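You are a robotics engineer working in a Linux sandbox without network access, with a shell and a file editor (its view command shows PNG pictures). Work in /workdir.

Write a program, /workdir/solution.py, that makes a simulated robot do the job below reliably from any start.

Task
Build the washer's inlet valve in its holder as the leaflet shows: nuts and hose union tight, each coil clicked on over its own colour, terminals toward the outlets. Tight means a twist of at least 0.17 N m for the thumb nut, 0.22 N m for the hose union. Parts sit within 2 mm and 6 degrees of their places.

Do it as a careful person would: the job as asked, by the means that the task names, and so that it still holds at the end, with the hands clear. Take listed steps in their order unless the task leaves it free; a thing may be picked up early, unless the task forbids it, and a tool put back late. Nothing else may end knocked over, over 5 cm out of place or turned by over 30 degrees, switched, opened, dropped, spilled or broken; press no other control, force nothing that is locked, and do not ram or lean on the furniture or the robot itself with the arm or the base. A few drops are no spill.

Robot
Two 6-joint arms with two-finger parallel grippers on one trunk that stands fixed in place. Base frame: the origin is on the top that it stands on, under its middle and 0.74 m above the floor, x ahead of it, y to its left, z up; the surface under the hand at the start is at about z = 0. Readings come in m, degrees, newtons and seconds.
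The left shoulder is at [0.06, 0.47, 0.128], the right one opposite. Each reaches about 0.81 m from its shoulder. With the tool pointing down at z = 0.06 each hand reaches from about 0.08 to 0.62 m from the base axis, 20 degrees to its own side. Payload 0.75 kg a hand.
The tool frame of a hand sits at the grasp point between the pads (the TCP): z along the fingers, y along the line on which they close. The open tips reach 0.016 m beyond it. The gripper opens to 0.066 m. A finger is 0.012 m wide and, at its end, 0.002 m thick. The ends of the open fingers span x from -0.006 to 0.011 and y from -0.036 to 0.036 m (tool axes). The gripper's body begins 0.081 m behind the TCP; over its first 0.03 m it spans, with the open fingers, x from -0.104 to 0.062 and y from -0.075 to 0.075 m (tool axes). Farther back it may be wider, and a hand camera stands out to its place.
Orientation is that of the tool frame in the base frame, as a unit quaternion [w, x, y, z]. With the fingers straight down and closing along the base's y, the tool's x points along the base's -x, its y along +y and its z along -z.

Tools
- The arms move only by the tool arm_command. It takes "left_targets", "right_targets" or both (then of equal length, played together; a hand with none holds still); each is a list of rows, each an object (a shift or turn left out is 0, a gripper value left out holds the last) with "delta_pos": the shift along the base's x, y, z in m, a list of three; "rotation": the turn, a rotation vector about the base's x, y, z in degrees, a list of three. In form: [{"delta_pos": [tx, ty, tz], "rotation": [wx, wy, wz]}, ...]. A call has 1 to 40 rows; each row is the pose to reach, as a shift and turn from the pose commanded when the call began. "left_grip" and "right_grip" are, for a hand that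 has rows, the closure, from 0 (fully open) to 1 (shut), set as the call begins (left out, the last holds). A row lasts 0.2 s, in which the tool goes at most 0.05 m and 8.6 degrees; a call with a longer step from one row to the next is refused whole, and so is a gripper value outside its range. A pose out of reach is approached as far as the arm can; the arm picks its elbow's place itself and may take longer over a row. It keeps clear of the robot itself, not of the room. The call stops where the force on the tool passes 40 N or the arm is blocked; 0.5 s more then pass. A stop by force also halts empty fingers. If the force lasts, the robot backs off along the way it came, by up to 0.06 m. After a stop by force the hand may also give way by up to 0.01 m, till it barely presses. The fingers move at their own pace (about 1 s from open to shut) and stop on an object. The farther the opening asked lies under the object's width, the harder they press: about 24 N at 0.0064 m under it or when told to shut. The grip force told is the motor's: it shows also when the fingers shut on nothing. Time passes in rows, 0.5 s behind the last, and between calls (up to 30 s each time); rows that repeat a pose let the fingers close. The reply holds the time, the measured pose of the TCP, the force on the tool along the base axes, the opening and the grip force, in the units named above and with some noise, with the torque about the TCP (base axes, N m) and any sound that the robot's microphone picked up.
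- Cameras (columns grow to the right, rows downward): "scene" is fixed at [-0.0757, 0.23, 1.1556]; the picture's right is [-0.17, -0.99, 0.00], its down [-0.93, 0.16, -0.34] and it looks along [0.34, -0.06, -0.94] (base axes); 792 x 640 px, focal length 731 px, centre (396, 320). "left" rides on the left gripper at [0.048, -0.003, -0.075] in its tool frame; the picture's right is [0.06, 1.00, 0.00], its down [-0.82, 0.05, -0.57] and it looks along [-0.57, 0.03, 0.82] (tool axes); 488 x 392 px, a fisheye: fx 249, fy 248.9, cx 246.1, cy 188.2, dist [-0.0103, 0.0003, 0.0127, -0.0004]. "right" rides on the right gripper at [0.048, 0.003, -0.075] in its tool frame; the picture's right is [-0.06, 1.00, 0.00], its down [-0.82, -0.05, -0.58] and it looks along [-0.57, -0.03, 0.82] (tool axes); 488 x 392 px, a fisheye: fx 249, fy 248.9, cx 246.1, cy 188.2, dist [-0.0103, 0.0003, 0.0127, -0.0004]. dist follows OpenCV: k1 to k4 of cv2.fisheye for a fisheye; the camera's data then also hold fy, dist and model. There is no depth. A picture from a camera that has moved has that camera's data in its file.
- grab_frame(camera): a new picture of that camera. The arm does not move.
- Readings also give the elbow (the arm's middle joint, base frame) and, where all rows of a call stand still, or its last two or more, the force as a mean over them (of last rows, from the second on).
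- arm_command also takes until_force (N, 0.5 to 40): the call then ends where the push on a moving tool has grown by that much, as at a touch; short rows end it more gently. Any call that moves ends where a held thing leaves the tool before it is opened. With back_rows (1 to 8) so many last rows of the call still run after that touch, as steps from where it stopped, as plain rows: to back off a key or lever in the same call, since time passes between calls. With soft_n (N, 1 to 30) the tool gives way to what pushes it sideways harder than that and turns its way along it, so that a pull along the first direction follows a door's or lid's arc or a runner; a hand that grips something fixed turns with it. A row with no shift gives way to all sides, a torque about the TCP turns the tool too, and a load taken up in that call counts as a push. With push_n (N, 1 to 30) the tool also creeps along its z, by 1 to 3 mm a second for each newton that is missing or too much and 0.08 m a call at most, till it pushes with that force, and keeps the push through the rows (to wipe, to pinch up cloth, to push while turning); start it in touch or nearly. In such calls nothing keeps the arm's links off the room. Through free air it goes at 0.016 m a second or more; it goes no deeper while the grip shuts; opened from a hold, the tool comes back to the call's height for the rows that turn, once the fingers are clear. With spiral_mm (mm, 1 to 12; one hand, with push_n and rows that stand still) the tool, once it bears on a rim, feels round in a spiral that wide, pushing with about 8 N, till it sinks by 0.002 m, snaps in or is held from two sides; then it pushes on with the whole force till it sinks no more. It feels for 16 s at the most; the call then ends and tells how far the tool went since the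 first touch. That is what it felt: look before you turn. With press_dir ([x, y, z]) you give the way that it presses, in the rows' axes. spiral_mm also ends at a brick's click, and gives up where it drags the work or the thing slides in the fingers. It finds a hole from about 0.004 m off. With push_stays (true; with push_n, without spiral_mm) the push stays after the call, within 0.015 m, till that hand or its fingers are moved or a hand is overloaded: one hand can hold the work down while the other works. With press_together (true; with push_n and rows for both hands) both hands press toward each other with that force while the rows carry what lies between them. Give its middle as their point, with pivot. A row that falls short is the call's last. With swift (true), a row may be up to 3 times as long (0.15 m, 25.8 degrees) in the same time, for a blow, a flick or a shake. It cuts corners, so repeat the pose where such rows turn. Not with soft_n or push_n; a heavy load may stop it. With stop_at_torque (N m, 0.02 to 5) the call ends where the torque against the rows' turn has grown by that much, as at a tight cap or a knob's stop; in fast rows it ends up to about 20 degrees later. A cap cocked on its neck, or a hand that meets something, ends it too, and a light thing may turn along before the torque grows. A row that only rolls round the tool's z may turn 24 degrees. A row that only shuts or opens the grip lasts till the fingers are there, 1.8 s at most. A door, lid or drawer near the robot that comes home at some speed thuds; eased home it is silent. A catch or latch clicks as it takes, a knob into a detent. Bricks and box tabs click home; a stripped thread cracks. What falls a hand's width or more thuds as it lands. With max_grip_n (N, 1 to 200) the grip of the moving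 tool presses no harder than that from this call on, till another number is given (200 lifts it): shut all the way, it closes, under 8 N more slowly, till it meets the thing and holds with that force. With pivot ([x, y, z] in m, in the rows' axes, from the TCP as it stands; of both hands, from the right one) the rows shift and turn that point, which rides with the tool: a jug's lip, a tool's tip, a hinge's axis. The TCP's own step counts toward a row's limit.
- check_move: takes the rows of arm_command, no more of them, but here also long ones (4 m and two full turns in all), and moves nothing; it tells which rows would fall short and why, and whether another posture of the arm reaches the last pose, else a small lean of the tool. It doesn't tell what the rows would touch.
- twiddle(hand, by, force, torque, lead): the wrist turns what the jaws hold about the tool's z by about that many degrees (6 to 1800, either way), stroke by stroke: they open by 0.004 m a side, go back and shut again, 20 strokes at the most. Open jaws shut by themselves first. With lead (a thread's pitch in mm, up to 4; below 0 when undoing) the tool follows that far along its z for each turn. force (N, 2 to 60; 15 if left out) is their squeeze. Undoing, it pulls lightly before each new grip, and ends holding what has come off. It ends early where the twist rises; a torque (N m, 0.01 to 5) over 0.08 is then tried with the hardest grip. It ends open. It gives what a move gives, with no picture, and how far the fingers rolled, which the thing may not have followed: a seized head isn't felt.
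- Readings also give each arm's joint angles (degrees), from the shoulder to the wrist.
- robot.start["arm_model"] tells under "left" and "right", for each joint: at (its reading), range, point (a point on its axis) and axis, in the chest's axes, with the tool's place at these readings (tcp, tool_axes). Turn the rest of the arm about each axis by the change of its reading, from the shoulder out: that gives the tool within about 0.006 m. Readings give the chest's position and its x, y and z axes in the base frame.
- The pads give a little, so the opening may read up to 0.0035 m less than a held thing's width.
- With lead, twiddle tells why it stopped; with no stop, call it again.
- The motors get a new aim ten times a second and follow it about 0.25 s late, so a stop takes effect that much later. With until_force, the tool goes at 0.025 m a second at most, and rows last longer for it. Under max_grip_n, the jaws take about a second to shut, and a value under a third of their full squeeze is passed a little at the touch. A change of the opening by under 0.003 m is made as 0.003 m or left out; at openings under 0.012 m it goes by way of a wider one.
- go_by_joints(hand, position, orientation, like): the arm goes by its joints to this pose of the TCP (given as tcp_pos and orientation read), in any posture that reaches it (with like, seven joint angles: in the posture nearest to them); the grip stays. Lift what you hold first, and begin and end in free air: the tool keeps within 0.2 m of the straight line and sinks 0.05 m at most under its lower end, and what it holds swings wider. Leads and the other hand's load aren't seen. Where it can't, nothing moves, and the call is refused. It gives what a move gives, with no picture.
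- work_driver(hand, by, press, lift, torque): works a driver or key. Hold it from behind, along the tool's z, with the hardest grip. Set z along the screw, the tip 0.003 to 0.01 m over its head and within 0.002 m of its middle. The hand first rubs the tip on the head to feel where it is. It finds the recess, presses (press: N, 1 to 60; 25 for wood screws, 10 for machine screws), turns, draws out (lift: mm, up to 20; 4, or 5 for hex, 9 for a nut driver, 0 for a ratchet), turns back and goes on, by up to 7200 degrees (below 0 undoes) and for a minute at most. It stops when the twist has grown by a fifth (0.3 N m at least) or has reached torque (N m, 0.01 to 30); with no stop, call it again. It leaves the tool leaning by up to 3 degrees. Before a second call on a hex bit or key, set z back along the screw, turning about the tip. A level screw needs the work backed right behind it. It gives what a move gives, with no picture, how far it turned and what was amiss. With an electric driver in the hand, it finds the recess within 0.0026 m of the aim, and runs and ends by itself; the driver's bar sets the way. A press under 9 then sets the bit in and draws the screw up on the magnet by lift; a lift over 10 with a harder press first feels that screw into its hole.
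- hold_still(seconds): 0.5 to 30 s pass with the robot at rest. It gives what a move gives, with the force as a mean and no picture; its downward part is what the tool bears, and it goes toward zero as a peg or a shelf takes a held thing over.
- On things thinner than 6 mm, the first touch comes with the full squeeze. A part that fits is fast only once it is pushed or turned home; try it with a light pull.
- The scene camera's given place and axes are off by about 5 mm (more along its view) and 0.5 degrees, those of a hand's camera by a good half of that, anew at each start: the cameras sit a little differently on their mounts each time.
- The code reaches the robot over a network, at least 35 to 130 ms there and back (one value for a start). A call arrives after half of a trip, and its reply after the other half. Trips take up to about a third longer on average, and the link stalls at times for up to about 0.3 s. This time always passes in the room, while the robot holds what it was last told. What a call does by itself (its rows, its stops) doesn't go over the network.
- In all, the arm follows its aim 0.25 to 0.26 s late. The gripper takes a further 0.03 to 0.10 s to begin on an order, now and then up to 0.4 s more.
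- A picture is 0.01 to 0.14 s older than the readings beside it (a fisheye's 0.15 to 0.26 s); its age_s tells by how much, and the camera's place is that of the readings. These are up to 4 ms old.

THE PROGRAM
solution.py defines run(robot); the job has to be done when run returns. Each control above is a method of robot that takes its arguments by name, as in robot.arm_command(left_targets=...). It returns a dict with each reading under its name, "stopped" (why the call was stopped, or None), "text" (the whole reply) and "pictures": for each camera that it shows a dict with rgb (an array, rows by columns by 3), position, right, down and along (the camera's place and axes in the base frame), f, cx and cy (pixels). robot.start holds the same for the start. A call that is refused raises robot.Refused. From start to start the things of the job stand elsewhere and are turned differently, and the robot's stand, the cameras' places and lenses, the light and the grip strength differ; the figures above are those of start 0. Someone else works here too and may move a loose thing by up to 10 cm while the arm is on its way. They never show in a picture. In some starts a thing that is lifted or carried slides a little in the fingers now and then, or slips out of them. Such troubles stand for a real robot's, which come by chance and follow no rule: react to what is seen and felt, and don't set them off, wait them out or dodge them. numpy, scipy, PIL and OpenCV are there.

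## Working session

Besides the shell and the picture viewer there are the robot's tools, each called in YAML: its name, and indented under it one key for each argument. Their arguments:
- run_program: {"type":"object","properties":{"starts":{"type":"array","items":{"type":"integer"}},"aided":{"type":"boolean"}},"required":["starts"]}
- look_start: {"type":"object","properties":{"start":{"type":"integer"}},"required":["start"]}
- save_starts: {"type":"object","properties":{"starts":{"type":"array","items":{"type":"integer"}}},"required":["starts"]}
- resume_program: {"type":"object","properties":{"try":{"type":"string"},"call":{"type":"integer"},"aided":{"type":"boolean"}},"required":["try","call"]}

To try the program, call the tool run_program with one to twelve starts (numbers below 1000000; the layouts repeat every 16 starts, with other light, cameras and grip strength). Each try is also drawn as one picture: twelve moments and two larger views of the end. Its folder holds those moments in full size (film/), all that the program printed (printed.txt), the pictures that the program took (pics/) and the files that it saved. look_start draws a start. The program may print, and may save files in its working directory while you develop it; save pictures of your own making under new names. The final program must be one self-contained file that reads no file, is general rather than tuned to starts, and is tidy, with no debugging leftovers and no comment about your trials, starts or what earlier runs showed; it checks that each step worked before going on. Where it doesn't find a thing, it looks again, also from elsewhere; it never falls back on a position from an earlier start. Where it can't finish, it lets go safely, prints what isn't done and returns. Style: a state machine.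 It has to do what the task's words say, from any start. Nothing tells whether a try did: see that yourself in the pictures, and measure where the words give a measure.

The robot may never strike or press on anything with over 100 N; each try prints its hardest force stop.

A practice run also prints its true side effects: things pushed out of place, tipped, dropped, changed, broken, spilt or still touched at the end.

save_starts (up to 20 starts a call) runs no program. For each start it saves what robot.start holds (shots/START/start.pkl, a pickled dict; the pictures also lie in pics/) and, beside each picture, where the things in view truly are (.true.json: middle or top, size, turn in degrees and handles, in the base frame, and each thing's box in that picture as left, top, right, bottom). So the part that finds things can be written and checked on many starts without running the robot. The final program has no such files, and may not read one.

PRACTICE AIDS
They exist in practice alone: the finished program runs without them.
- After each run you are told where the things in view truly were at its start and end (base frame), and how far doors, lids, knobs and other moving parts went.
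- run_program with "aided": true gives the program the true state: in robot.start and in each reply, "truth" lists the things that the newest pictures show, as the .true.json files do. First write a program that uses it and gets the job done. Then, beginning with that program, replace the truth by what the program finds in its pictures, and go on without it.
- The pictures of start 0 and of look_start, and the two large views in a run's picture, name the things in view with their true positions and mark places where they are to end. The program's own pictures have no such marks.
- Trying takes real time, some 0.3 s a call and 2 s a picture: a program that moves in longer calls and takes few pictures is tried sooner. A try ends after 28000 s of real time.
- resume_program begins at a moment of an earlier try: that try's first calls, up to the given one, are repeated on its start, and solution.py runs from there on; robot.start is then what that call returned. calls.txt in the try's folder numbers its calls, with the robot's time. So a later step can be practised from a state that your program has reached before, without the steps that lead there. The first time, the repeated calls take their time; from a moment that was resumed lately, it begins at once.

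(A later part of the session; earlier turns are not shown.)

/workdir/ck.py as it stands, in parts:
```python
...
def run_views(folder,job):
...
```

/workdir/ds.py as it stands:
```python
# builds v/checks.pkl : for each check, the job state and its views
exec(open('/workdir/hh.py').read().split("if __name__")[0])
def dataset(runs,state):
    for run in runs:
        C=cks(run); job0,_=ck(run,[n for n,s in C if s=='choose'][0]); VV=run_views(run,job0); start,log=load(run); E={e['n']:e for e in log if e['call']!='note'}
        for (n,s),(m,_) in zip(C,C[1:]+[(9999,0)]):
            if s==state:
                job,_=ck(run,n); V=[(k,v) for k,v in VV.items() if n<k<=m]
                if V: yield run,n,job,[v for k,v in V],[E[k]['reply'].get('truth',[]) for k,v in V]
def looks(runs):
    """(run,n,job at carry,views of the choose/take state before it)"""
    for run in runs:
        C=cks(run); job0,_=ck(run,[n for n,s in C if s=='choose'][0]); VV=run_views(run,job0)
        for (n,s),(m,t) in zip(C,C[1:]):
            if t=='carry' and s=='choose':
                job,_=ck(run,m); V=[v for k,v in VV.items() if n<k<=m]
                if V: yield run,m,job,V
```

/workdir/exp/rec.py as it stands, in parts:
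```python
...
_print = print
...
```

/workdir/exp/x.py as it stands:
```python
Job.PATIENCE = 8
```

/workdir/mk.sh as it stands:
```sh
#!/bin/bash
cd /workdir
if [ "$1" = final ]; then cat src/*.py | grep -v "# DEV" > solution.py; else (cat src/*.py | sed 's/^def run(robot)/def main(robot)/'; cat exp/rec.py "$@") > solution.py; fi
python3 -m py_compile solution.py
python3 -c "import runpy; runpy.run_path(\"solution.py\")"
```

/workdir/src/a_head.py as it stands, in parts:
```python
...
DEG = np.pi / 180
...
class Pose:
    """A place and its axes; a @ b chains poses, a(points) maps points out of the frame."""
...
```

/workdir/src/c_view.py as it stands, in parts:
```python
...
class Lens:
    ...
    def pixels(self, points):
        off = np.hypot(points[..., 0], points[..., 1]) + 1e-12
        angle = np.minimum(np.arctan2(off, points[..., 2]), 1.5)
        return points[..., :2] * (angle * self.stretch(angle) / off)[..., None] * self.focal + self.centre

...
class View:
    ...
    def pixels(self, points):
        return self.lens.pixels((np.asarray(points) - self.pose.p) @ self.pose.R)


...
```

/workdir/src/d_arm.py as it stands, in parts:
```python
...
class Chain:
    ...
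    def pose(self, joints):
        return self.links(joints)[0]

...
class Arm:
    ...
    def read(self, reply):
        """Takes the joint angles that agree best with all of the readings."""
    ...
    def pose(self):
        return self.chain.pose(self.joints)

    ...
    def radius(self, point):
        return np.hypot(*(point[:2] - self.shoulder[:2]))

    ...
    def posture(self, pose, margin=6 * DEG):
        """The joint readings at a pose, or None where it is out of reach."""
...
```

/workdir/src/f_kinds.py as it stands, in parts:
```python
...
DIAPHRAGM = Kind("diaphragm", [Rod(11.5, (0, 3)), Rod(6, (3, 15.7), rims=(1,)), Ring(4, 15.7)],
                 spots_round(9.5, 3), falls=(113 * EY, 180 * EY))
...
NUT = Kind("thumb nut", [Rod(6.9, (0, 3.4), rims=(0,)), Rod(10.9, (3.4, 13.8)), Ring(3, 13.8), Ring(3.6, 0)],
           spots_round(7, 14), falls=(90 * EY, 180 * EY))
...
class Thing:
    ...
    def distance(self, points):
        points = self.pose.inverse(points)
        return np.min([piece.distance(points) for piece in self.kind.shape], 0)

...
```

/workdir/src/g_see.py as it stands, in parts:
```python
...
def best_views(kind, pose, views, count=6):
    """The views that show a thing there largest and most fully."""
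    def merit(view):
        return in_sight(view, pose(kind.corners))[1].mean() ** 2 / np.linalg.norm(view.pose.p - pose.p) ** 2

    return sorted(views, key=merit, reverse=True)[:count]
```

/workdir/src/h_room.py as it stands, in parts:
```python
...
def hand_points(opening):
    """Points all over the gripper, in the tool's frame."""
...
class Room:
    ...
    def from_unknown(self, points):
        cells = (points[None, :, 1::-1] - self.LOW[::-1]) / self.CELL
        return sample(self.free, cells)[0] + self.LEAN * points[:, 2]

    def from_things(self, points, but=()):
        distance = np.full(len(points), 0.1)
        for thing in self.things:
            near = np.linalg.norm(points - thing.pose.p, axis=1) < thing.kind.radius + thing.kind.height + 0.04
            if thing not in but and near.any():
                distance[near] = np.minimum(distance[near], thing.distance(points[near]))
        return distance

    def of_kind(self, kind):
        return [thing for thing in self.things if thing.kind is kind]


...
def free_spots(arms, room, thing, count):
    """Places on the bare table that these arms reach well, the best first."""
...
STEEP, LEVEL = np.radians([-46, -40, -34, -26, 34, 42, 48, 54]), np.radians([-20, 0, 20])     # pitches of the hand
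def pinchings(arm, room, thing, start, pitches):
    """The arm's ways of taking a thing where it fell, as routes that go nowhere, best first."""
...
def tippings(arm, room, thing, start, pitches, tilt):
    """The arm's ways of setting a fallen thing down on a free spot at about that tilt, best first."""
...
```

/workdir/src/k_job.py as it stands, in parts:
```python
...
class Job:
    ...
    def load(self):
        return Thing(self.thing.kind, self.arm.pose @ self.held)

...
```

```bash
cd /workdir; cat runs/037_start47/say.txt | sed -n '13,$p' | grep -v "regrip\|stroke\|tighten\|hover\| dip\| body " | awk '/cand/{c++; if(c>2) next} !/cand/{c=0} {print}' | awk -F/ '!($1>600 && $1<929)' | cut -c1-160
```

```text
116/234 gripped 0 0.0314 33.10 0.61 True [-0.1 0.2 -0.1 | 0.0 0.0 0.0] [0.1 0.0 -0.0 | 0.0 0.1 0.0]
126/249 placed 0.13 0.09223 [-0.5 0.3 -1.9 | -0.0 0.2 -0.1] [1.86 1.2  0.65]
138/273 placed 0.07545 0.07408 [-0.2 0.4 -0.4 | 0.6 0.0 0.0] [1.85 1.2  0.69]
138/273 !! valve body: it is not in its seat
162/340 gripped 3 0.0314 33.10 0.59 True [-0.0 0.2 0.1 | 0.1 0.0 -0.0] [0.1 0.0 -0.1 | -0.1 0.3 0.0]
166/347 in hand 0.60 0.60 0.0314 [0.1 0.1 -0.1 | 0.0 0.1 0.0] [0.1 0.1 -0.1 | 0.0 0.1 0.0]
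179/367 down [0.9 -0.7 4.1 | -0.8 0.3 0.2] [-4.1, 6.9, 4.4]
196/390 down [-0.2 0.7 0.9 | -0.1 0.1 0.1] [1.5, -2.1, 1.4]
202/398 placed 0.67 0.61 [-0.3 0.8 0.2 | -0.1 0.0 0.1] [1.99 1.5  1.15]
214/422 placed 0.65 0.64 [-0.3 0.7 0.4 | 0.0 -0.2 -0.0] [1.99 1.5  1.15]
214/422 rings ['red', 'yellow', 'green']
214/422 == left diaphragm left 2.68  r 0.28 0.42 lean 0.008125 0.09744 tilt 0.008125 0.09744
217/431 look diaphragm [225.7 245.9  -0.1] y-30.0 s0.75 [-0.2 0.4 -0.1 | -0.0 -0.0 0.0]
221/436 gripped 0 0.0048 24.90 0.63 True [0.7 0.2 0.0 | 0.0 -0.0 0.0] [0.1 -0.0 -0.5 | -0.0 -0.1 -0.0]
225/443 SLIP left diaphragm 11 11 [295.79 115.43  78.32]
231/450 placed 0.31 0.38 [-0.0 0.0 0.1 | -0.2 -0.3 0.0] [0.19 0.2  0.19]
231/450 !! left diaphragm: it is not home yet
234/456 down [-0.8 0.7 -1.8 | -0.0 0.1 0.1] [-1.0, 2.1, -0.2]
237/460 down [0.5 -0.6 -2.2 | -0.1 0.0 -0.0] [2.4, -3.2, 0.5]
245/472 down [1.1 -0.6 1.6 | -0.3 -0.3 -0.2] [-0.6, 0.2, 3.4]
245/472 tamped [1.1 -0.6 -3.4 | -0.3 -0.3 -0.2]
251/479 placed 0.40 0.82 [0.3 -0.2 4.0 | 1.6 1.4 -0.0] [0.15 0.13 0.13]
263/502 placed 0.42 0.57 [0.2 0.2 5.0 | 1.6 1.1 -0.0] [0.14 0.15 0.14]
263/502 !! left diaphragm: it is not home yet
267/512 down [0.0 -1.8 -3.2 | 0.4 0.2 0.1] [1.3, -1.1, 1.0]
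270/517 down [0.0 0.9 -2.6 | 0.1 0.1 -0.1] [2.7, -3.7, -1.5]
279/530 down [-1.1 -1.2 1.1 | -0.0 0.1 -0.4] [-0.5, -0.1, 0.6]
279/530 tamped [-1.1 -1.2 -3.9 | -0.0 0.1 -0.4]
285/538 placed 0.36 0.78 [0.4 -0.2 3.3 | 1.8 2.3 -0.0] [0.13 0.11 0.12]
297/560 placed 0.41 0.56 [0.2 0.2 4.9 | 1.4 1.6 -0.0] [0.15 0.16 0.16]
297/560 !! left diaphragm: it is not home yet
297/560 KNOWN diaphragm [293.  119.4  31.9] y-60.4 s0.78 2.19 [('diaphragm', [0.291, 0.119, 0.035], -128.0, 0)]
297/560 KNOWN diaphragm [154.9 314.7  -0.1] y0.0 s0.73 0.007319 [('diaphragm', [0.15, 0.315, 0.008], -74.0, 0)]
297/560 KNOWN diaphragm [179.5 240.1  -0.1] y0.0 s0.73 0.003759 [('diaphragm', [0.175, 0.241, 0.008], -53.0, 0)]
297/560 == left diaphragm left 3.24  r 0.42 0.42 lean 2.19 0.09744 tilt 2.19 0.09744
300/571 look diaphragm [292.7 119.2  31.8] y-45.4 s0.79 [-0.4 -0.3 -0.0 | 0.0 0.0 -0.0]
309/582 !! left diaphragm: the fingers did not get it
324/609    cand diaphragm [293.3 118.6  27.3] y-0.0 s0.79 1.65 0.79 [1. 1. 1.]
324/609    cand diaphragm [293.4 118.6  31.3] y0.1 s0.60 5.41 0.60 [1. 1. 1.]
431/808 KNOWN diaphragm [154.9 314.8  -0.1] y0.0 s0.73 0.01666 [('diaphragm', [0.15, 0.315, 0.008], -74.0, 0)]
431/808 KNOWN diaphragm [179.4 240.2  -0.1] y-0.0 s0.73 0.001731 [('diaphragm', [0.175, 0.241, 0.008], -53.0, 0)]
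431/808 == left diaphragm left 2.68  r 0.26 0.42 lean 0.001731 0.09744 tilt 0.001731 0.09744
435/845 look diaphragm [179.6 240.2  -0.1] y-60.0 s0.75 [0.2 0.0 -0.0 | -0.0 -0.0 0.0]
439/849 gripped 0 0.0048 24.90 0.60 True [0.0 0.3 0.0 | -0.0 0.0 0.0] [0.0 -0.0 -0.1 | 0.0 -0.3 -0.0]
443/856 in hand 0.21 0.30 0.0048 [-0.1 0.0 -0.0 | 0.0 0.2 0.0] [0.2 -0.0 9.2 | -0.0 -0.7 -0.0]
453/871 down [-1.0 -1.2 2.3 | -0.3 -0.2 0.0] [-0.5, 1.2, 8.4]
459/878 placed 0.37 0.53 [-0.2 0.1 14.6 | -0.4 1.2 -0.0] [0.12 0.12 0.12]
471/900 placed 0.30 0.60 [-0.2 0.5 15.9 | -0.1 -0.3 0.0] [0.15 0.14 0.15]
471/900 !! left diaphragm: it is not home yet
471/900 GAVE UP
473/903 == left guide tube left 0.02942  r 0.34 0.42 lean 0.066 0.09744 tilt 0.066 0.09744
476/910 look guide tube [323.1 252.2  -0.2] y-45.0 s0.64 [0.1 -0.0 0.1 | 0.0 0.0 0.0]
481/915 gripped 1 0.0163 33.40 0.60 True [-0.1 0.3 0.0 | 0.0 -0.0 0.0] [0.0 0.0 -0.7 | -0.0 -0.8 0.0]
485/921 SLIP left guide tube 1 10 [324.47 225.9  129.74]
500/947    cand guide tube [297.7 271.7  16.3] y-88.2 s0.62 101.00 0.67 [1.96 1.53 1.23]
500/947    cand guide tube [297.8 271.7  16.2] y-88.6 s0.63 101.02 0.63 [1.97 1.53 1.23]
500/947 found guide tube [297.7 271.7  16.3] y-88.2 s0.62
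500/947    cand diaphragm [292.3 119.6  45.6] y179.9 s0.56 177.14 0.56 [0.2  0.17 0.16]
500/947    cand diaphragm [292.4 119.9  46.5] y180.0 s0.56 176.78 0.56 [0.21 0.19 0.17]
500/947 found diaphragm [292.3 119.6  45.6] y179.9 s0.56
500/947 KNOWN guide tube [314.2 333.1  -0.2] y0.0 s0.74 0.05093 [('guide tube', [0.31, 0.336, 0.021], -81.0, 0)]
500/947 KNOWN guide tube [211.3 385.1  -0.1] y0.0 s0.74 0.02227 [('guide tube', [0.206, 0.386, 0.021], -104.0, 0)]
500/947 KNOWN guide tube [297.7 271.7  16.3] y-88.2 s0.62 101.00 [('guide tube', [0.292, 0.294, 0.012], -179.0, 101)]
500/947 == left guide tube left 4.51 relay r 0.31 0.38 lean 34.00 48.00 tilt 101.00 19.00
503/972 look guide tube [297.5 271.7  16.4] y-88.2 s0.60 [-0.2 0.0 0.1 | 0.0 0.0 0.1]
507/976 gripped 0 0.0285 33.00 0.63 True [-0.2 0.1 0.1 | -0.0 -0.0 -0.3] [0.5 0.0 -1.0 | -0.0 0.0 0.1]
512/990 in hand 0.71 0.71 0.0285 [-0.7 -0.0 0.9 | -0.1 -1.1 0.2] [-0.7 -0.0 0.9 | -0.1 -1.1 0.2]
514/994 down [0.5 0.0 -0.9 | -0.2 -0.2 -0.0] [-0.5, -0.4, 1.1]
529/1020    cand guide tube [416.2 351.8  -0.1] y-0.0 s0.71 0.01295 0.76 [2.02 1.57 1.23]
529/1020    cand guide tube [416.2 351.8  -0.1] y-0.0 s0.71 0.01295 0.76 [2.02 1.57 1.23]
529/1020 found guide tube [416.2 351.8  -0.1] y-0.0 s0.71
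529/1020 KNOWN guide tube [314.2 333.1  -0.2] y0.0 s0.74 0.05093 [('guide tube', [0.31, 0.336, 0.021], -81.0, 0)]
529/1020 KNOWN guide tube [211.3 385.1  -0.1] y0.0 s0.74 0.02227 [('guide tube', [0.206, 0.386, 0.021], -104.0, 0)]
529/1020 KNOWN guide tube [416.2 351.8  -0.1] y-0.0 s0.71 0.01295 [('guide tube', [0.411, 0.355, 0.021], -10.0, 0)]
529/1020 == left guide tube left 0.13  r 0.29 0.42 lean 0.05093 0.09744 tilt 0.05093 0.09744
532/1036 look guide tube [314.6 334.1  -0.2] y-30.0 s0.63 [0.4 1.0 0.0 | -0.0 0.0 -0.0]
536/1040 gripped 0 0.0163 33.00 0.61 True [-0.1 0.2 -0.0 | -0.0 -0.0 0.0] [-0.1 0.0 0.4 | -0.0 0.1 0.0]
540/1048 in hand 0.53 0.53 0.0163 [-0.3 0.0 0.1 | 0.0 -0.5 -0.0] [-0.3 0.0 0.1 | 0.0 -0.5 -0.0]
546/1057 down [0.0 0.5 -1.1 | -0.0 0.0 0.0] [-0.9, 2.8, 0.8]
556/1071 down [1.2 -1.2 15.3 | -0.7 -0.4 0.1] [-2.7, 3.1, 5.2]
566/1086 down [0.2 -0.0 15.2 | -0.3 -0.3 0.1] [0.7, 1.1, 6.8]
576/1100 down [0.3 -0.9 15.4 | -0.5 -0.2 0.0] [-2.4, 4.2, 0.5]
587/1115 down [0.2 -1.4 15.3 | -0.2 0.1 -0.1] [-4.3, 5.8, 1.5]
587/1115 !! left guide tube: it does not go in
591/1121 in hand 0.48 0.48 0.0163 [1.0 -0.0 -0.7 | 0.0 1.0 0.0] [1.0 -0.0 -0.7 | 0.0 1.0 0.0]
600/1134 down [-0.1 -0.3 -1.4 | -0.1 0.1 -0.1] [-1.3, 1.1, -0.9]
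929/1633 down [0.1 -0.8 15.5 | -0.4 -0.5 -0.2] [-1.8, 2.5, 5.9]
929/1633 !! left guide tube: it does not go in
929/1633 GAVE UP
937/1652 down [1.0 -0.5 -0.1 | -0.1 -0.0 0.1] [-6.5, 0.8, 8.6]
940/1658 == clamp plate right 5.19  r 0.62 0.60 lean 35.18 35.21 tilt 0.06918 0.09232
944/1671 look clamp plate [531.2 -64.3  14.4] y113.5 s0.84 [-0.3 -0.0 0.4 | -0.1 -0.1 -0.2]
948/1675 gripped 0 0.0318 33.00 0.46 True [-0.2 0.0 0.0 | 0.0 -0.0 -1.3] [-0.0 0.2 -0.0 | 0.2 0.0 0.3]
952/1683 SLIP clamp plate 12 16 [292.55  73.97 103.45]
958/1690 placed 0.14 0.34 [-1.6 0.4 12.1 | -1.2 -0.8 0.0] [1.24 0.86 0.56]
971/1718 placed 0.22 0.22 [-0.3 -0.2 -0.4 | 0.4 5.3 0.1] [1.94 1.46 1.1 ]
971/1718 !! clamp plate: it is not in its seat
985/1746 forgot diaphragm [292.9 119.2  27. ] y-60.4 s0.00
985/1746 forgot diaphragm [291.4 120.   45.6] y179.9 s0.21
985/1746    cand clamp plate [326.9  56.1  33.5] y91.7 s0.46 8.63 0.46 [1.   0.81 0.72]
985/1746 found clamp plate [326.9  56.1  33.5] y91.7 s0.46
985/1746    cand diaphragm [293.3 117.6  26.8] y0.0 s0.77 0.94 0.77 [1. 1. 1.]
985/1746    cand diaphragm [293.4 117.7  32.7] y-0.0 s0.48 2.66 0.48 [0.13 0.16 0.16]
985/1746 found diaphragm [293.4 117.7  32.7] y-0.0 s0.48
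1092/1950    cand diaphragm [ 143.1 -162.1   15.7] y180.0 s0.53 180.00 0.58 [1. 1. 1.]
1092/1950 KNOWN clamp plate [326.2  55.8  33.2] y91.1 s0.53 8.70 [('valve body', [0.309, 0.079, 0.036], -90.0, 0), ('clamp plate', [0.323, 0.057, 0.035], -88.0,
1092/1950 == clamp plate left 3.72 relay r 0.49 0.34 lean 8.70 0 tilt 8.70 0
1096/1988 look clamp plate [326.2  55.4  33.1] y-89.0 s0.66 [-0.0 -0.4 -0.1 | 0.1 0.0 -0.1]
1100/1992 gripped 0 0.0314 32.60 0.69 True [0.3 -0.0 -0.0 | 0.1 0.0 0.0] [-0.0 0.0 -0.1 | 0.0 0.6 -0.1]
1104/2000 in hand 0.74 0.74 0.0314 [0.1 -0.1 -0.1 | 0.0 0.1 0.1] [0.1 -0.1 -0.1 | 0.0 0.1 0.1]
1109/2008 down [0.5 -1.1 -0.9 | 0.0 -0.0 0.1] [-2.0, 1.0, 6.4]
1114/2015 relayed clamp plate [ 78.1 128.8   0.1] y-90.5 s0.80 [0.1 -1.2 0.1 | -0.0 -0.0 -0.0]
1114/2015 KNOWN clamp plate [ 78.1 128.8   0.1] y-90.5 s0.53 0.01583 [('clamp plate', [0.075, 0.129, 0.002], -90.0, 180)]
1114/2015 == clamp plate left 0.38  r 0.34 0.46 lean 0.01583 0.09232 tilt 0.01583 0.09232
1117/2019 look clamp plate [ 78.4 128.9   0.4] y-90.4 s0.83 [0.3 0.1 0.2 | -0.0 -0.0 0.1]
1121/2023 gripped 0 0.0314 33.20 0.84 True [0.3 0.1 0.0 | 0.0 -0.0 -0.2] [0.0 -0.0 -0.0 | -0.0 0.0 -0.0]
1125/2030 in hand 0.68 0.68 0.0314 [-0.1 0.0 0.1 | -0.0 -0.0 0.0] [-0.1 0.0 0.1 | -0.0 -0.0 0.0]
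1135/2044 down [0.4 -0.5 -1.0 | -0.0 -0.1 0.1] [0.0, -0.7, -1.6]
1144/2058 down [-0.2 -1.4 0.7 | -0.1 -0.2 -0.0] [-3.2, 6.7, 3.4]
1150/2065 placed 0.45 0.65 [-0.9 0.7 5.5 | 1.6 -0.7 0.1] [1.72 1.34 1.13]
1162/2087 placed 0.49 0.51 [-0.3 -0.6 0.5 | -0.3 1.8 -0.2] [1.61 1.27 1.08]
1162/2087 == left thumb nut right 1.42 relay r 0.47 0.49 lean 0.007652 1.207e-06 tilt 0.007652 1.207e-06
1166/2100 look thumb nut [ 364.  -115.6   -0. ] y105.0 s0.53 [-0.2 -0.0 -0.1 | -0.0 0.0 -0.0]
1166/2100 flipped 0.34
1171/2105 gripped 1 0.0204 32.80 0.58 True [-0.5 0.6 0.0 | 0.0 -0.0 0.0] [0.0 0.0 -0.2 | 0.0 -0.4 0.0]
1175/2114 in hand 0.77 0.77 0.0204 [-0.2 -0.0 -0.0 | 0.0 -0.8 0.0] [-0.2 -0.0 -0.0 | 0.0 -0.8 0.0]
1177/2118 down [0.4 1.2 -0.7 | 0.3 -0.1 0.1] [-1.2, -4.1, -1.3]
1182/2124 relayed thumb nut [198.4  -0.4  -0. ] y29.4 s0.75 [0.4 1.6 -0.0 | -0.0 -0.0 0.0]
1182/2124 == left thumb nut left 1.39  r 0.49 0.39 lean 0.001449 0.09234 tilt 0.001449 0.09234
1186/2136 look thumb nut [198.6  -0.9  -0.1] y-30.6 s0.70 [0.2 -0.5 -0.1 | -0.0 -0.0 -0.0]
1186/2136 flipped 0.40
1190/2140 gripped 0 0.0204 33.20 0.69 True [0.1 0.3 -0.0 | -0.0 -0.0 -0.0] [-0.7 0.0 1.0 | 0.0 -1.0 -0.0]
1194/2148 SLIP left thumb nut 11 13 [293.68 157.3   95.27]
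1200/2155 placed 0.35 0.67 [0.2 -0.1 6.9 | -0.9 -1.8 0.0] [1.11 0.63 0.17]
1212/2176 placed 0.36 0.68 [0.1 -0.1 7.2 | 0.4 -2.8 -0.0] [1.31 0.76 0.21]
1212/2176 !! left thumb nut: it is not home yet
1285/2325 placed 0.61 0.67 [-0.4 0.4 0.6 | -0.1 -0.6 0.0] [1.48 0.89 0.27]
1285/2325 == right thumb nut right 1.38  r 0.45 0.52 lean 0.01781 0.09234 tilt 0.01781 0.09234
1289/2337 look thumb nut [ 392.7 -160.9    0.1] y45.0 s0.73 [0.2 0.4 -0.1 | 0.0 -0.0 0.0]
1289/2337 flipped 0.34
1294/2342 gripped 1 0.0204 32.80 0.69 True [0.2 0.6 0.0 | 0.0 -0.0 0.0] [-0.1 0.0 -0.1 | -0.0 -1.0 -0.0]
1298/2349 SLIP right thumb nut 5 12 [334.65 -50.81 114.14]
1313/2375    cand thumb nut [ 380.7 -132.7    0.1] y0.0 s0.77 0.005963 0.82 [0.93 0.49 0.07]
1313/2375    cand thumb nut [ 380.7 -132.7    0.1] y0.0 s0.77 0.005963 0.82 [0.93 0.49 0.07]
1313/2375 found thumb nut [ 380.7 -132.7    0.1] y0.0 s0.77
1322/2403 SWING [31.0, 53.0, 29.0, -12.0, 116.0, -26.0] [21.0, 3.0, 114.0, 17.0, 44.0, -45.0]
1421/2585 forgot diaphragm [292.9 118.3  32.5] y-0.0 s0.46
1421/2585    cand diaphragm [344.9 121.4  23.9] y-19.9 s0.69 115.21 0.69 [0.09 0.09 0.06]
1421/2585 found diaphragm [344.9 121.4  23.9] y-19.9 s0.69
1421/2585 KNOWN thumb nut [ 380.3 -132.2    0.2] y0.0 s0.76 0.0112 []
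1421/2585 == right thumb nut right 1.38  r 0.47 0.52 lean 0.0112 0.09234 tilt 0.0112 0.09234
1425/2624 look thumb nut [ 380.8 -132.     0.1] y45.0 s0.75 [0.5 0.2 -0.1 | 0.0 -0.0 0.0]
1425/2624 flipped 0.34
1429/2629 gripped 0 0.0204 33.20 0.66 True [-0.1 0.4 0.0 | 0.0 -0.0 0.0] [-0.2 -0.0 0.1 | -0.0 -0.9 -0.0]
1433/2635 in hand 0.59 0.59 0.0204 [-0.3 -0.0 0.4 | 0.0 -0.4 -0.0] [0.7 0.0 0.2 | 0.0 6.4 -0.0]
1443/2650 down [-0.1 1.1 0.4 | -0.1 0.0 -0.0] [-1.6, -4.0, 7.7]
1529/2796 placed 0.41 0.51 [-0.3 -0.5 -0.4 | 1.2 -1.3 -0.0] [2.16 1.3  0.39]
1529/2796 == strainer left 0.78  r 0.26 0.49 lean 0.009265 0.08963 tilt 0.009265 0.08963
1534/2810 look strainer [317.2 436.3  -0. ] y-15.0 s0.63 [0.6 0.2 0.0 | 0.0 -0.0 0.0]
1539/2816 gripped 1 0.0111 33.20 0.59 True [-0.2 0.2 0.0 | -0.0 -0.0 -0.0] [0.1 -0.0 -0.2 | 0.0 -0.2 0.0]
1543/2821 SLIP strainer 1 19 [333.02 419.67 121.39]
1558/2847    cand diaphragm [172.9 449.7  11.8] y-180.0 s0.54 112.99 0.59 [0.4  0.46 0.55]
1558/2847    cand diaphragm [173.  465.6  11.8] y180.0 s0.51 113.00 0.56 [0.33 0.41 0.52]
1558/2847 found diaphragm [171.7 450.7  13. ] y-180.0 s0.46
1558/2847    cand strainer [317.8 529.5  -0. ] y0.0 s0.57 0.002836 0.62 [0.41 0.59 1.07]
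1558/2847    cand strainer [317.8 529.5  -0. ] y0.0 s0.57 0.002836 0.62 [0.41 0.59 1.07]
1558/2847 found strainer [317.8 529.5  -0. ] y0.0 s0.57
1558/2847 KNOWN strainer [317.8 529.5  -0. ] y0.0 s0.57 0.002836 [('inlet strainer', [0.311, 0.531, 0.014], -116.0, 0)]
1558/2847 == strainer left 0.78  r 0.26 0.49 lean 0.002836 0.08963 tilt 0.002836 0.08963
1561/2861 look strainer [317.8 529.3  -0.1] y15.0 s0.57 [-0.0 -0.2 -0.0 | -0.0 0.0 -0.0]
1566/2866 gripped 1 0.0111 33.40 0.55 True [-0.0 0.2 -0.0 | -0.0 -0.0 0.0] [-0.1 0.0 0.2 | 0.0 -0.2 -0.0]
1570/2876 in hand 0.54 0.54 0.0111 [-0.2 0.0 1.2 | 0.1 0.5 0.0] [-0.2 0.0 1.2 | 0.1 0.5 0.0]
1582/2892 down [0.5 -0.9 0.6 | -0.2 -0.2 -0.3] [-1.5, 0.6, 8.2]
1588/2900 placed 0.64 0.67 [0.8 -0.6 0.1 | 0.6 -0.8 -0.0] [0.23 0.44 0.99]
1588/2900 == seal right 2.00 relay r 0.32 0.49 lean 0.007138 0 tilt 0.007138 0
1592/2911 look seal [ 143.9 -161.2   21.8] y90.0 s0.70 [-0.1 0.1 0.0 | 0.0 -0.0 0.0]
1596/2915 gripped 0 0.0229 18.10 0.65 True [-0.3 0.2 0.0 | 0.0 -0.0 0.0] [0.1 -0.0 -0.6 | 0.0 -0.6 0.0]
1600/2923 in hand 0.78 0.78 0.0229 [-0.5 -0.0 1.3 | -0.0 -0.6 0.0] [-0.5 -0.0 1.3 | -0.0 -0.6 0.0]
1604/2930 down [-0.2 -0.4 -0.3 | -0.4 0.1 2.3] [-0.4, 0.1, 4.8]
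1609/2937 relayed seal [197.5  -2.7  -0. ] y29.7 s0.83 [-0.5 -0.7 -0.0 | -0.0 -0.0 0.0]
1609/2937 == seal left 1.74  r 0.49 0.49 lean 0.000844 0.087 tilt 0.000844 0.087
1613/2949 look seal [197.7  -2.8  -0.1] y-15.3 s0.83 [0.2 -0.1 -0.1 | -0.0 0.0 -0.0]
1621/2958 gripped 4 0.0192 4.20 0.77 True [0.3 0.3 -0.0 | -0.0 -0.0 0.0] [-0.4 0.0 0.8 | -0.0 -1.2 0.0]
1625/2964 SLIP seal 7 15 [309.27  42.66 113.03]
1640/2991    cand seal [182.2  61.3  -0. ] y-0.0 s0.83 0.004099 0.88 [2.11 0.97 0.53]
1640/2991    cand seal [182.3  61.3  -0.3] y-0.0 s0.84 2.23 0.84 [2.11 0.97 0.54]
1640/2991 found seal [182.2  61.3  -0. ] y-0.0 s0.83
1640/2991 KNOWN seal [182.2  61.3  -0. ] y-0.0 s0.83 0.004099 []
1640/2991 == seal left 1.71  r 0.43 0.49 lean 0.004099 0.087 tilt 0.004099 0.087
1643/3002 look seal [182.4  61.1  -0. ] y-90.0 s0.82 [0.2 -0.1 0.0 | -0.0 -0.0 -0.0]
1647/3006 gripped 0 0.0192 3.10 0.69 True [0.1 -0.2 -0.0 | -0.0 -0.0 0.0] [-0.4 0.1 0.7 | -0.0 -1.3 0.0]
1651/3013 in hand 0.64 0.64 0.0192 [-0.2 0.1 0.4 | 0.0 0.3 -0.0] [-0.2 0.1 0.4 | 0.0 0.3 -0.0]
1651/3013 play 0.53 [ 0.51 -0.37 -0.  ]
1658/3025 down [0.8 -1.3 -0.1 | -0.0 -0.3 0.1] [-2.5, 3.8, 5.1]
1664/3032 placed 0.58 0.70 [0.3 0.2 3.4 | 0.5 -0.1 -0.0] [1.52 0.45 0.21]
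1676/3054 placed 0.49 0.58 [0.7 -0.6 0.3 | -3.1 -3.6 0.0] [1.51 0.49 0.28]
1676/3054 == hose union right 0.43 relay r 0.45 0.49 lean 0.05864 1.479e-06 tilt 0.05864 1.479e-06
1680/3065 look hose union [ 444.  -243.5   -0.3] y30.0 s0.52 [-0.1 0.0 0.2 | -0.0 0.0 -0.0]
1684/3070 gripped 0 0.0348 33.50 0.40 True [-0.1 0.2 0.1 | -0.0 0.0 0.0] [0.2 0.1 -0.6 | 0.1 -0.3 0.0]
1688/3079 SLIP hose union 19 19 [197.8    1.31  38.46]
1704/3113    cand hose union [204.9  11.5  -0. ] y0.0 s0.69 0.01312 0.74 [1.08 0.9  0.81]
1704/3113    cand hose union [204.9  11.5  -0. ] y0.0 s0.69 0.01312 0.74 [1.08 0.9  0.81]
1704/3113 found hose union [204.9  11.5  -0. ] y0.0 s0.69
1704/3113 KNOWN hose union [204.9  11.5  -0. ] y0.0 s0.69 0.01312 []
1704/3113 == hose union left 0.42  r 0.48 0.49 lean 0.01312 0.08559 tilt 0.01312 0.08559
1707/3148 look hose union [204.6  12.    0.3] y-15.0 s0.58 [-0.4 0.5 0.3 | -0.0 0.0 -0.0]
1716/3159 gripped 5 0.0348 33.40 0.52 True [-0.0 0.2 0.2 | 0.0 0.0 -0.0] [0.3 0.0 -0.9 | 0.0 -0.4 -0.0]
1720/3166 in hand 0.57 0.57 0.0348 [-0.0 0.1 -0.1 | -0.0 -0.1 -0.0] [-0.0 0.1 -0.1 | -0.0 -0.1 -0.0]
1728/3178 down [-0.0 -0.1 -0.1 | 0.3 0.1 0.1] [-2.2, 2.3, 8.8]
1780/3264 placed 0.40 0.67 [-0.8 0.5 1.9 | 0.5 -0.1 -0.0] [0.77 0.65 0.59]
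1780/3264 !! The valve is built.
```

```bash
cd /workdir
./mk.sh exp/x.py; cat > t11.py <<'E'
exec(open('/workdir/ds.py').read())
say=lambda *a:_print(*map(_fmt,a))
job,_=ck('037_start46',357); t=[t for t in job.room.of_kind(DIAPHRAGM) if t.fallen][0]
for arm in job.arms:
  for P in (STEEP,LEVEL):
    t0=time.time(); R=pinchings(arm,job.room,t,t.pose,P); say(arm.side,len(R),[round(r.cost,1) for r in R[:5]],time.time()-t0)
    say(len(list(free_spots([arm],job.room,t,5))), [len(tippings(arm,job.room,t,t.pose,P,x)) for x in (90*DEG,180*DEG)])
start,log=load('037_start46')
for e in log:
    if e['n'] in (896,1020) and e['call']!='note': _print(e['reply']['text'][:700])
E
python3 t11.py
```

```text
left 0 [] 1.24
5 [0, 0]
left 0 [] 0.49
5 [0, 0]
right 0 [] 1.19
5 [0, 0]
right 0 [] 0.51
5 [0, 0]
time_s: 1767.1
left_tcp_pos: [0.2022, 0.468, 0.0972]
left_orientation: [-0.248, -0.643, 0.688, -0.224]
left_wrist_force: [0.1, 1.1, 3.2]
left_torque: [-0.11, 0.14, -0.09]
left_opening: 0.0374
left_grasp_force: 0.1
left_joint angles: [-39.0, -19.6, 0.0, 146.1, 27.3, 83.7, 36.6]
left_elbow: [0.0249, 0.4418, 0.4312]
left hand out of reach, approached as far as the arm can: row 30 (row 30: the arm would meet the robot's body; short by 0.013 m and 0.0 degrees)
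right_tcp_pos: [0.2817, -0.3863, 0.2001]
right_orientation: [-0.006, -0.17, 0.985, 0.012]
right_wrist_force: [-0.1, 0.0, 0.8]
right_torque: [-0.07, 0.08, 0.0]
right_opening: 0.066
right_grasp_force: 0.1
right_joint angles: [19.5, -22.6, 0.0
time_s: 2038.6
left_tcp_pos: [0.202, 0.4922, 0.1023]
left_orientation: [-0.259, -0.638, 0.691, -0.221]
left_wrist_force: [1.0, 0.0, 2.5]
left_torque: [-0.12, 0.1, -0.04]
left_opening: 0.0238
left_grasp_force: 0.0
left_joint angles: [-43.5, -16.0, 0.0, 142.2, 24.2, 86.8, 33.3]
left_elbow: [0.0419, 0.452, 0.433]
left hand out of reach, approached as far as the arm can: row 31 (row 31: the arm would meet the robot's body; short by 0.018 m and 0.0 degrees)
right_tcp_pos: [0.2821, -0.3862, 0.1999]
right_orientation: [-0.006, -0.168, 0.986, 0.01]
right_wrist_force: [0.9, 0.1, 0.5]
right_torque: [-0.11, 0.1, 0.01]
right_opening: 0.066
right_grasp_force: 0.0
right_joint angles: [19.6, -22.5, 0.0, 11
```

```bash
cd /workdir; cat > t11.py <<'E'
exec(open('/workdir/ds.py').read())
say=lambda *a:_print(*map(_fmt,a))
job,_=ck('037_start46',357); t=[t for t in job.room.of_kind(DIAPHRAGM) if t.fallen][0]; arm=job.arms[0]
_sc=stance_cost
def stance_cost(arm,room,tool,opening,but):
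    p=tool(hand_points(opening)); c=_sc(arm,room,tool,opening,but)
    global N; N+=1
    if N<12: say(tool.p*1000,c,room.from_things(p,but).min(),t.distance(p).min(),room.from_unknown(p).min(),arm.posture(tool) is not None)
    return c
N=0; pinchings(arm,job.room,t,t.pose,LEVEL)
for o in job.room.things:
    if o.distance(np.array([t.middle]))[0]<.04: say(o,o.distance(np.array([t.middle]))[0])
start,log=load('037_start46'); out=[]
for e in log:
    if e['call']=='arm_command':
        for a in job.arms:
            if a.side+'_targets' in e['args']:
                a.read(e['reply']); p=a.pose(hand_points(a.opening)); out.append((np.hypot(*(p-a.shoulder)[:,:2].T).min().round(3),e['n'],a.radius(a.pose.p).round(3),'reach' in e['reply']['text']))
_print(sorted(out)[:14])
E
python3 t11.py
```

```text
[256.59 116.42  23.23] inf -0.01013 0.0035 0.09546 True
[255.74 116.39  25.58] inf -0.007786 0.003501 0.09541 True
[260.5  116.4   25.09] inf -0.008593 0.0035 0.14 True
[260.5  116.37  27.59] inf -0.007098 0.003501 0.14 True
[264.8  116.4   25.49] inf -0.006303 0.003502 0.11 True
[265.66 116.37  27.84] inf -0.005833 0.003501 0.11 True
[271.   116.43  23.23] inf -0.003922 0.003501 0.06111 True
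[271.86 116.4   25.58] inf -0.002338 0.003501 0.06107 True
[267.1  116.4   25.09] inf -0.0086 0.0035 0.09879 True
[267.1  116.38  27.59] inf -0.007071 0.003501 0.09954 True
[262.79 116.4   25.49] inf -0.009623 0.003501 0.15 True
holder [208.   78.1  -0.4] y-90.0 s0.72 -0.004514
body [193.1  77.6  11.8] y-90.1 s0.75 0.02359
diaphragm [263.7 116.5  14.6] y180.0 s0.83 -0.00485
[(np.float64(0.077), 896, np.float64(0.151), True), (np.float64(0.077), 897, np.float64(0.151), False), (np.float64(0.077), 898, np.float64(0.151), False), (np.float64(0.083), 1020, np.float64(0.153), True), (np.float64(0.083), 1021, np.float64(0.153), False), (np.float64(0.083), 1022, np.float64(0.153), False), (np.float64(0.105), 406, np.float64(0.24), False), (np.float64(0.105), 768, np.float64(0.171), False), (np.float64(0.106), 664, np.float64(0.24), False), (np.float64(0.106), 665, np.float64(0.24), False), (np.float64(0.106), 763, np.float64(0.171), False), (np.float64(0.106), 764, np.float64(0.171), False), (np.float64(0.106), 765, np.float64(0.171), False), (np.float64(0.106), 1151, np.float64(0.241), False)]
```

```bash
cd /workdir; cat > t12.py <<'E'
exec(open('/workdir/ds.py').read())
say=lambda *a:_print(*map(_fmt,a))
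run='037_start46'; job,_=ck(run,357); VV=run_views(run,job); V=[v for k,v in VV.items() if 1395<=k<=1502]
rows=[]
for p in ([.018,.058,.012],[.548,.184,.008]):
    B=best_views(NUT,Pose(p),V); row=[]
    for v in B[:4]:
        c=v.pixels(np.array([p]))[0]; M=np.array([[3,0,160-3*c[0]],[0,3,160-3*c[1]]],float); row.append(cv2.warpAffine(v.rgb,M,(320,320),flags=cv2.INTER_CUBIC)); say(np.linalg.norm(v.pose.p-p))
    rows.append(np.hstack(row))
start,log=load(run); S=start['pictures']['scene']; _print({k:v for k,v in S.items() if k!='rgb'})
im=np.zeros((640,1280,3),np.uint8); im[:S['rgb'].shape[0],:S['rgb'].shape[1]]=S['rgb'][:640]; rows.append(im)
cv2.imwrite('v/m.png',np.vstack(rows)[...,::-1])
E
python3 t12.py
```

```text
0.26
0.32
0.36
0.38
0.36
0.37
0.39
0.40
{'position': array([-0.24, -0.53,  0.76]), 'right': array([ 0.87, -0.5 ,  0.  ]), 'down': array([-0.33, -0.56, -0.76]), 'along': array([ 0.38,  0.66, -0.65]), 'f': 728.2, 'cx': 396.0, 'cy': 320.0, 'age_s': 0.109}
```

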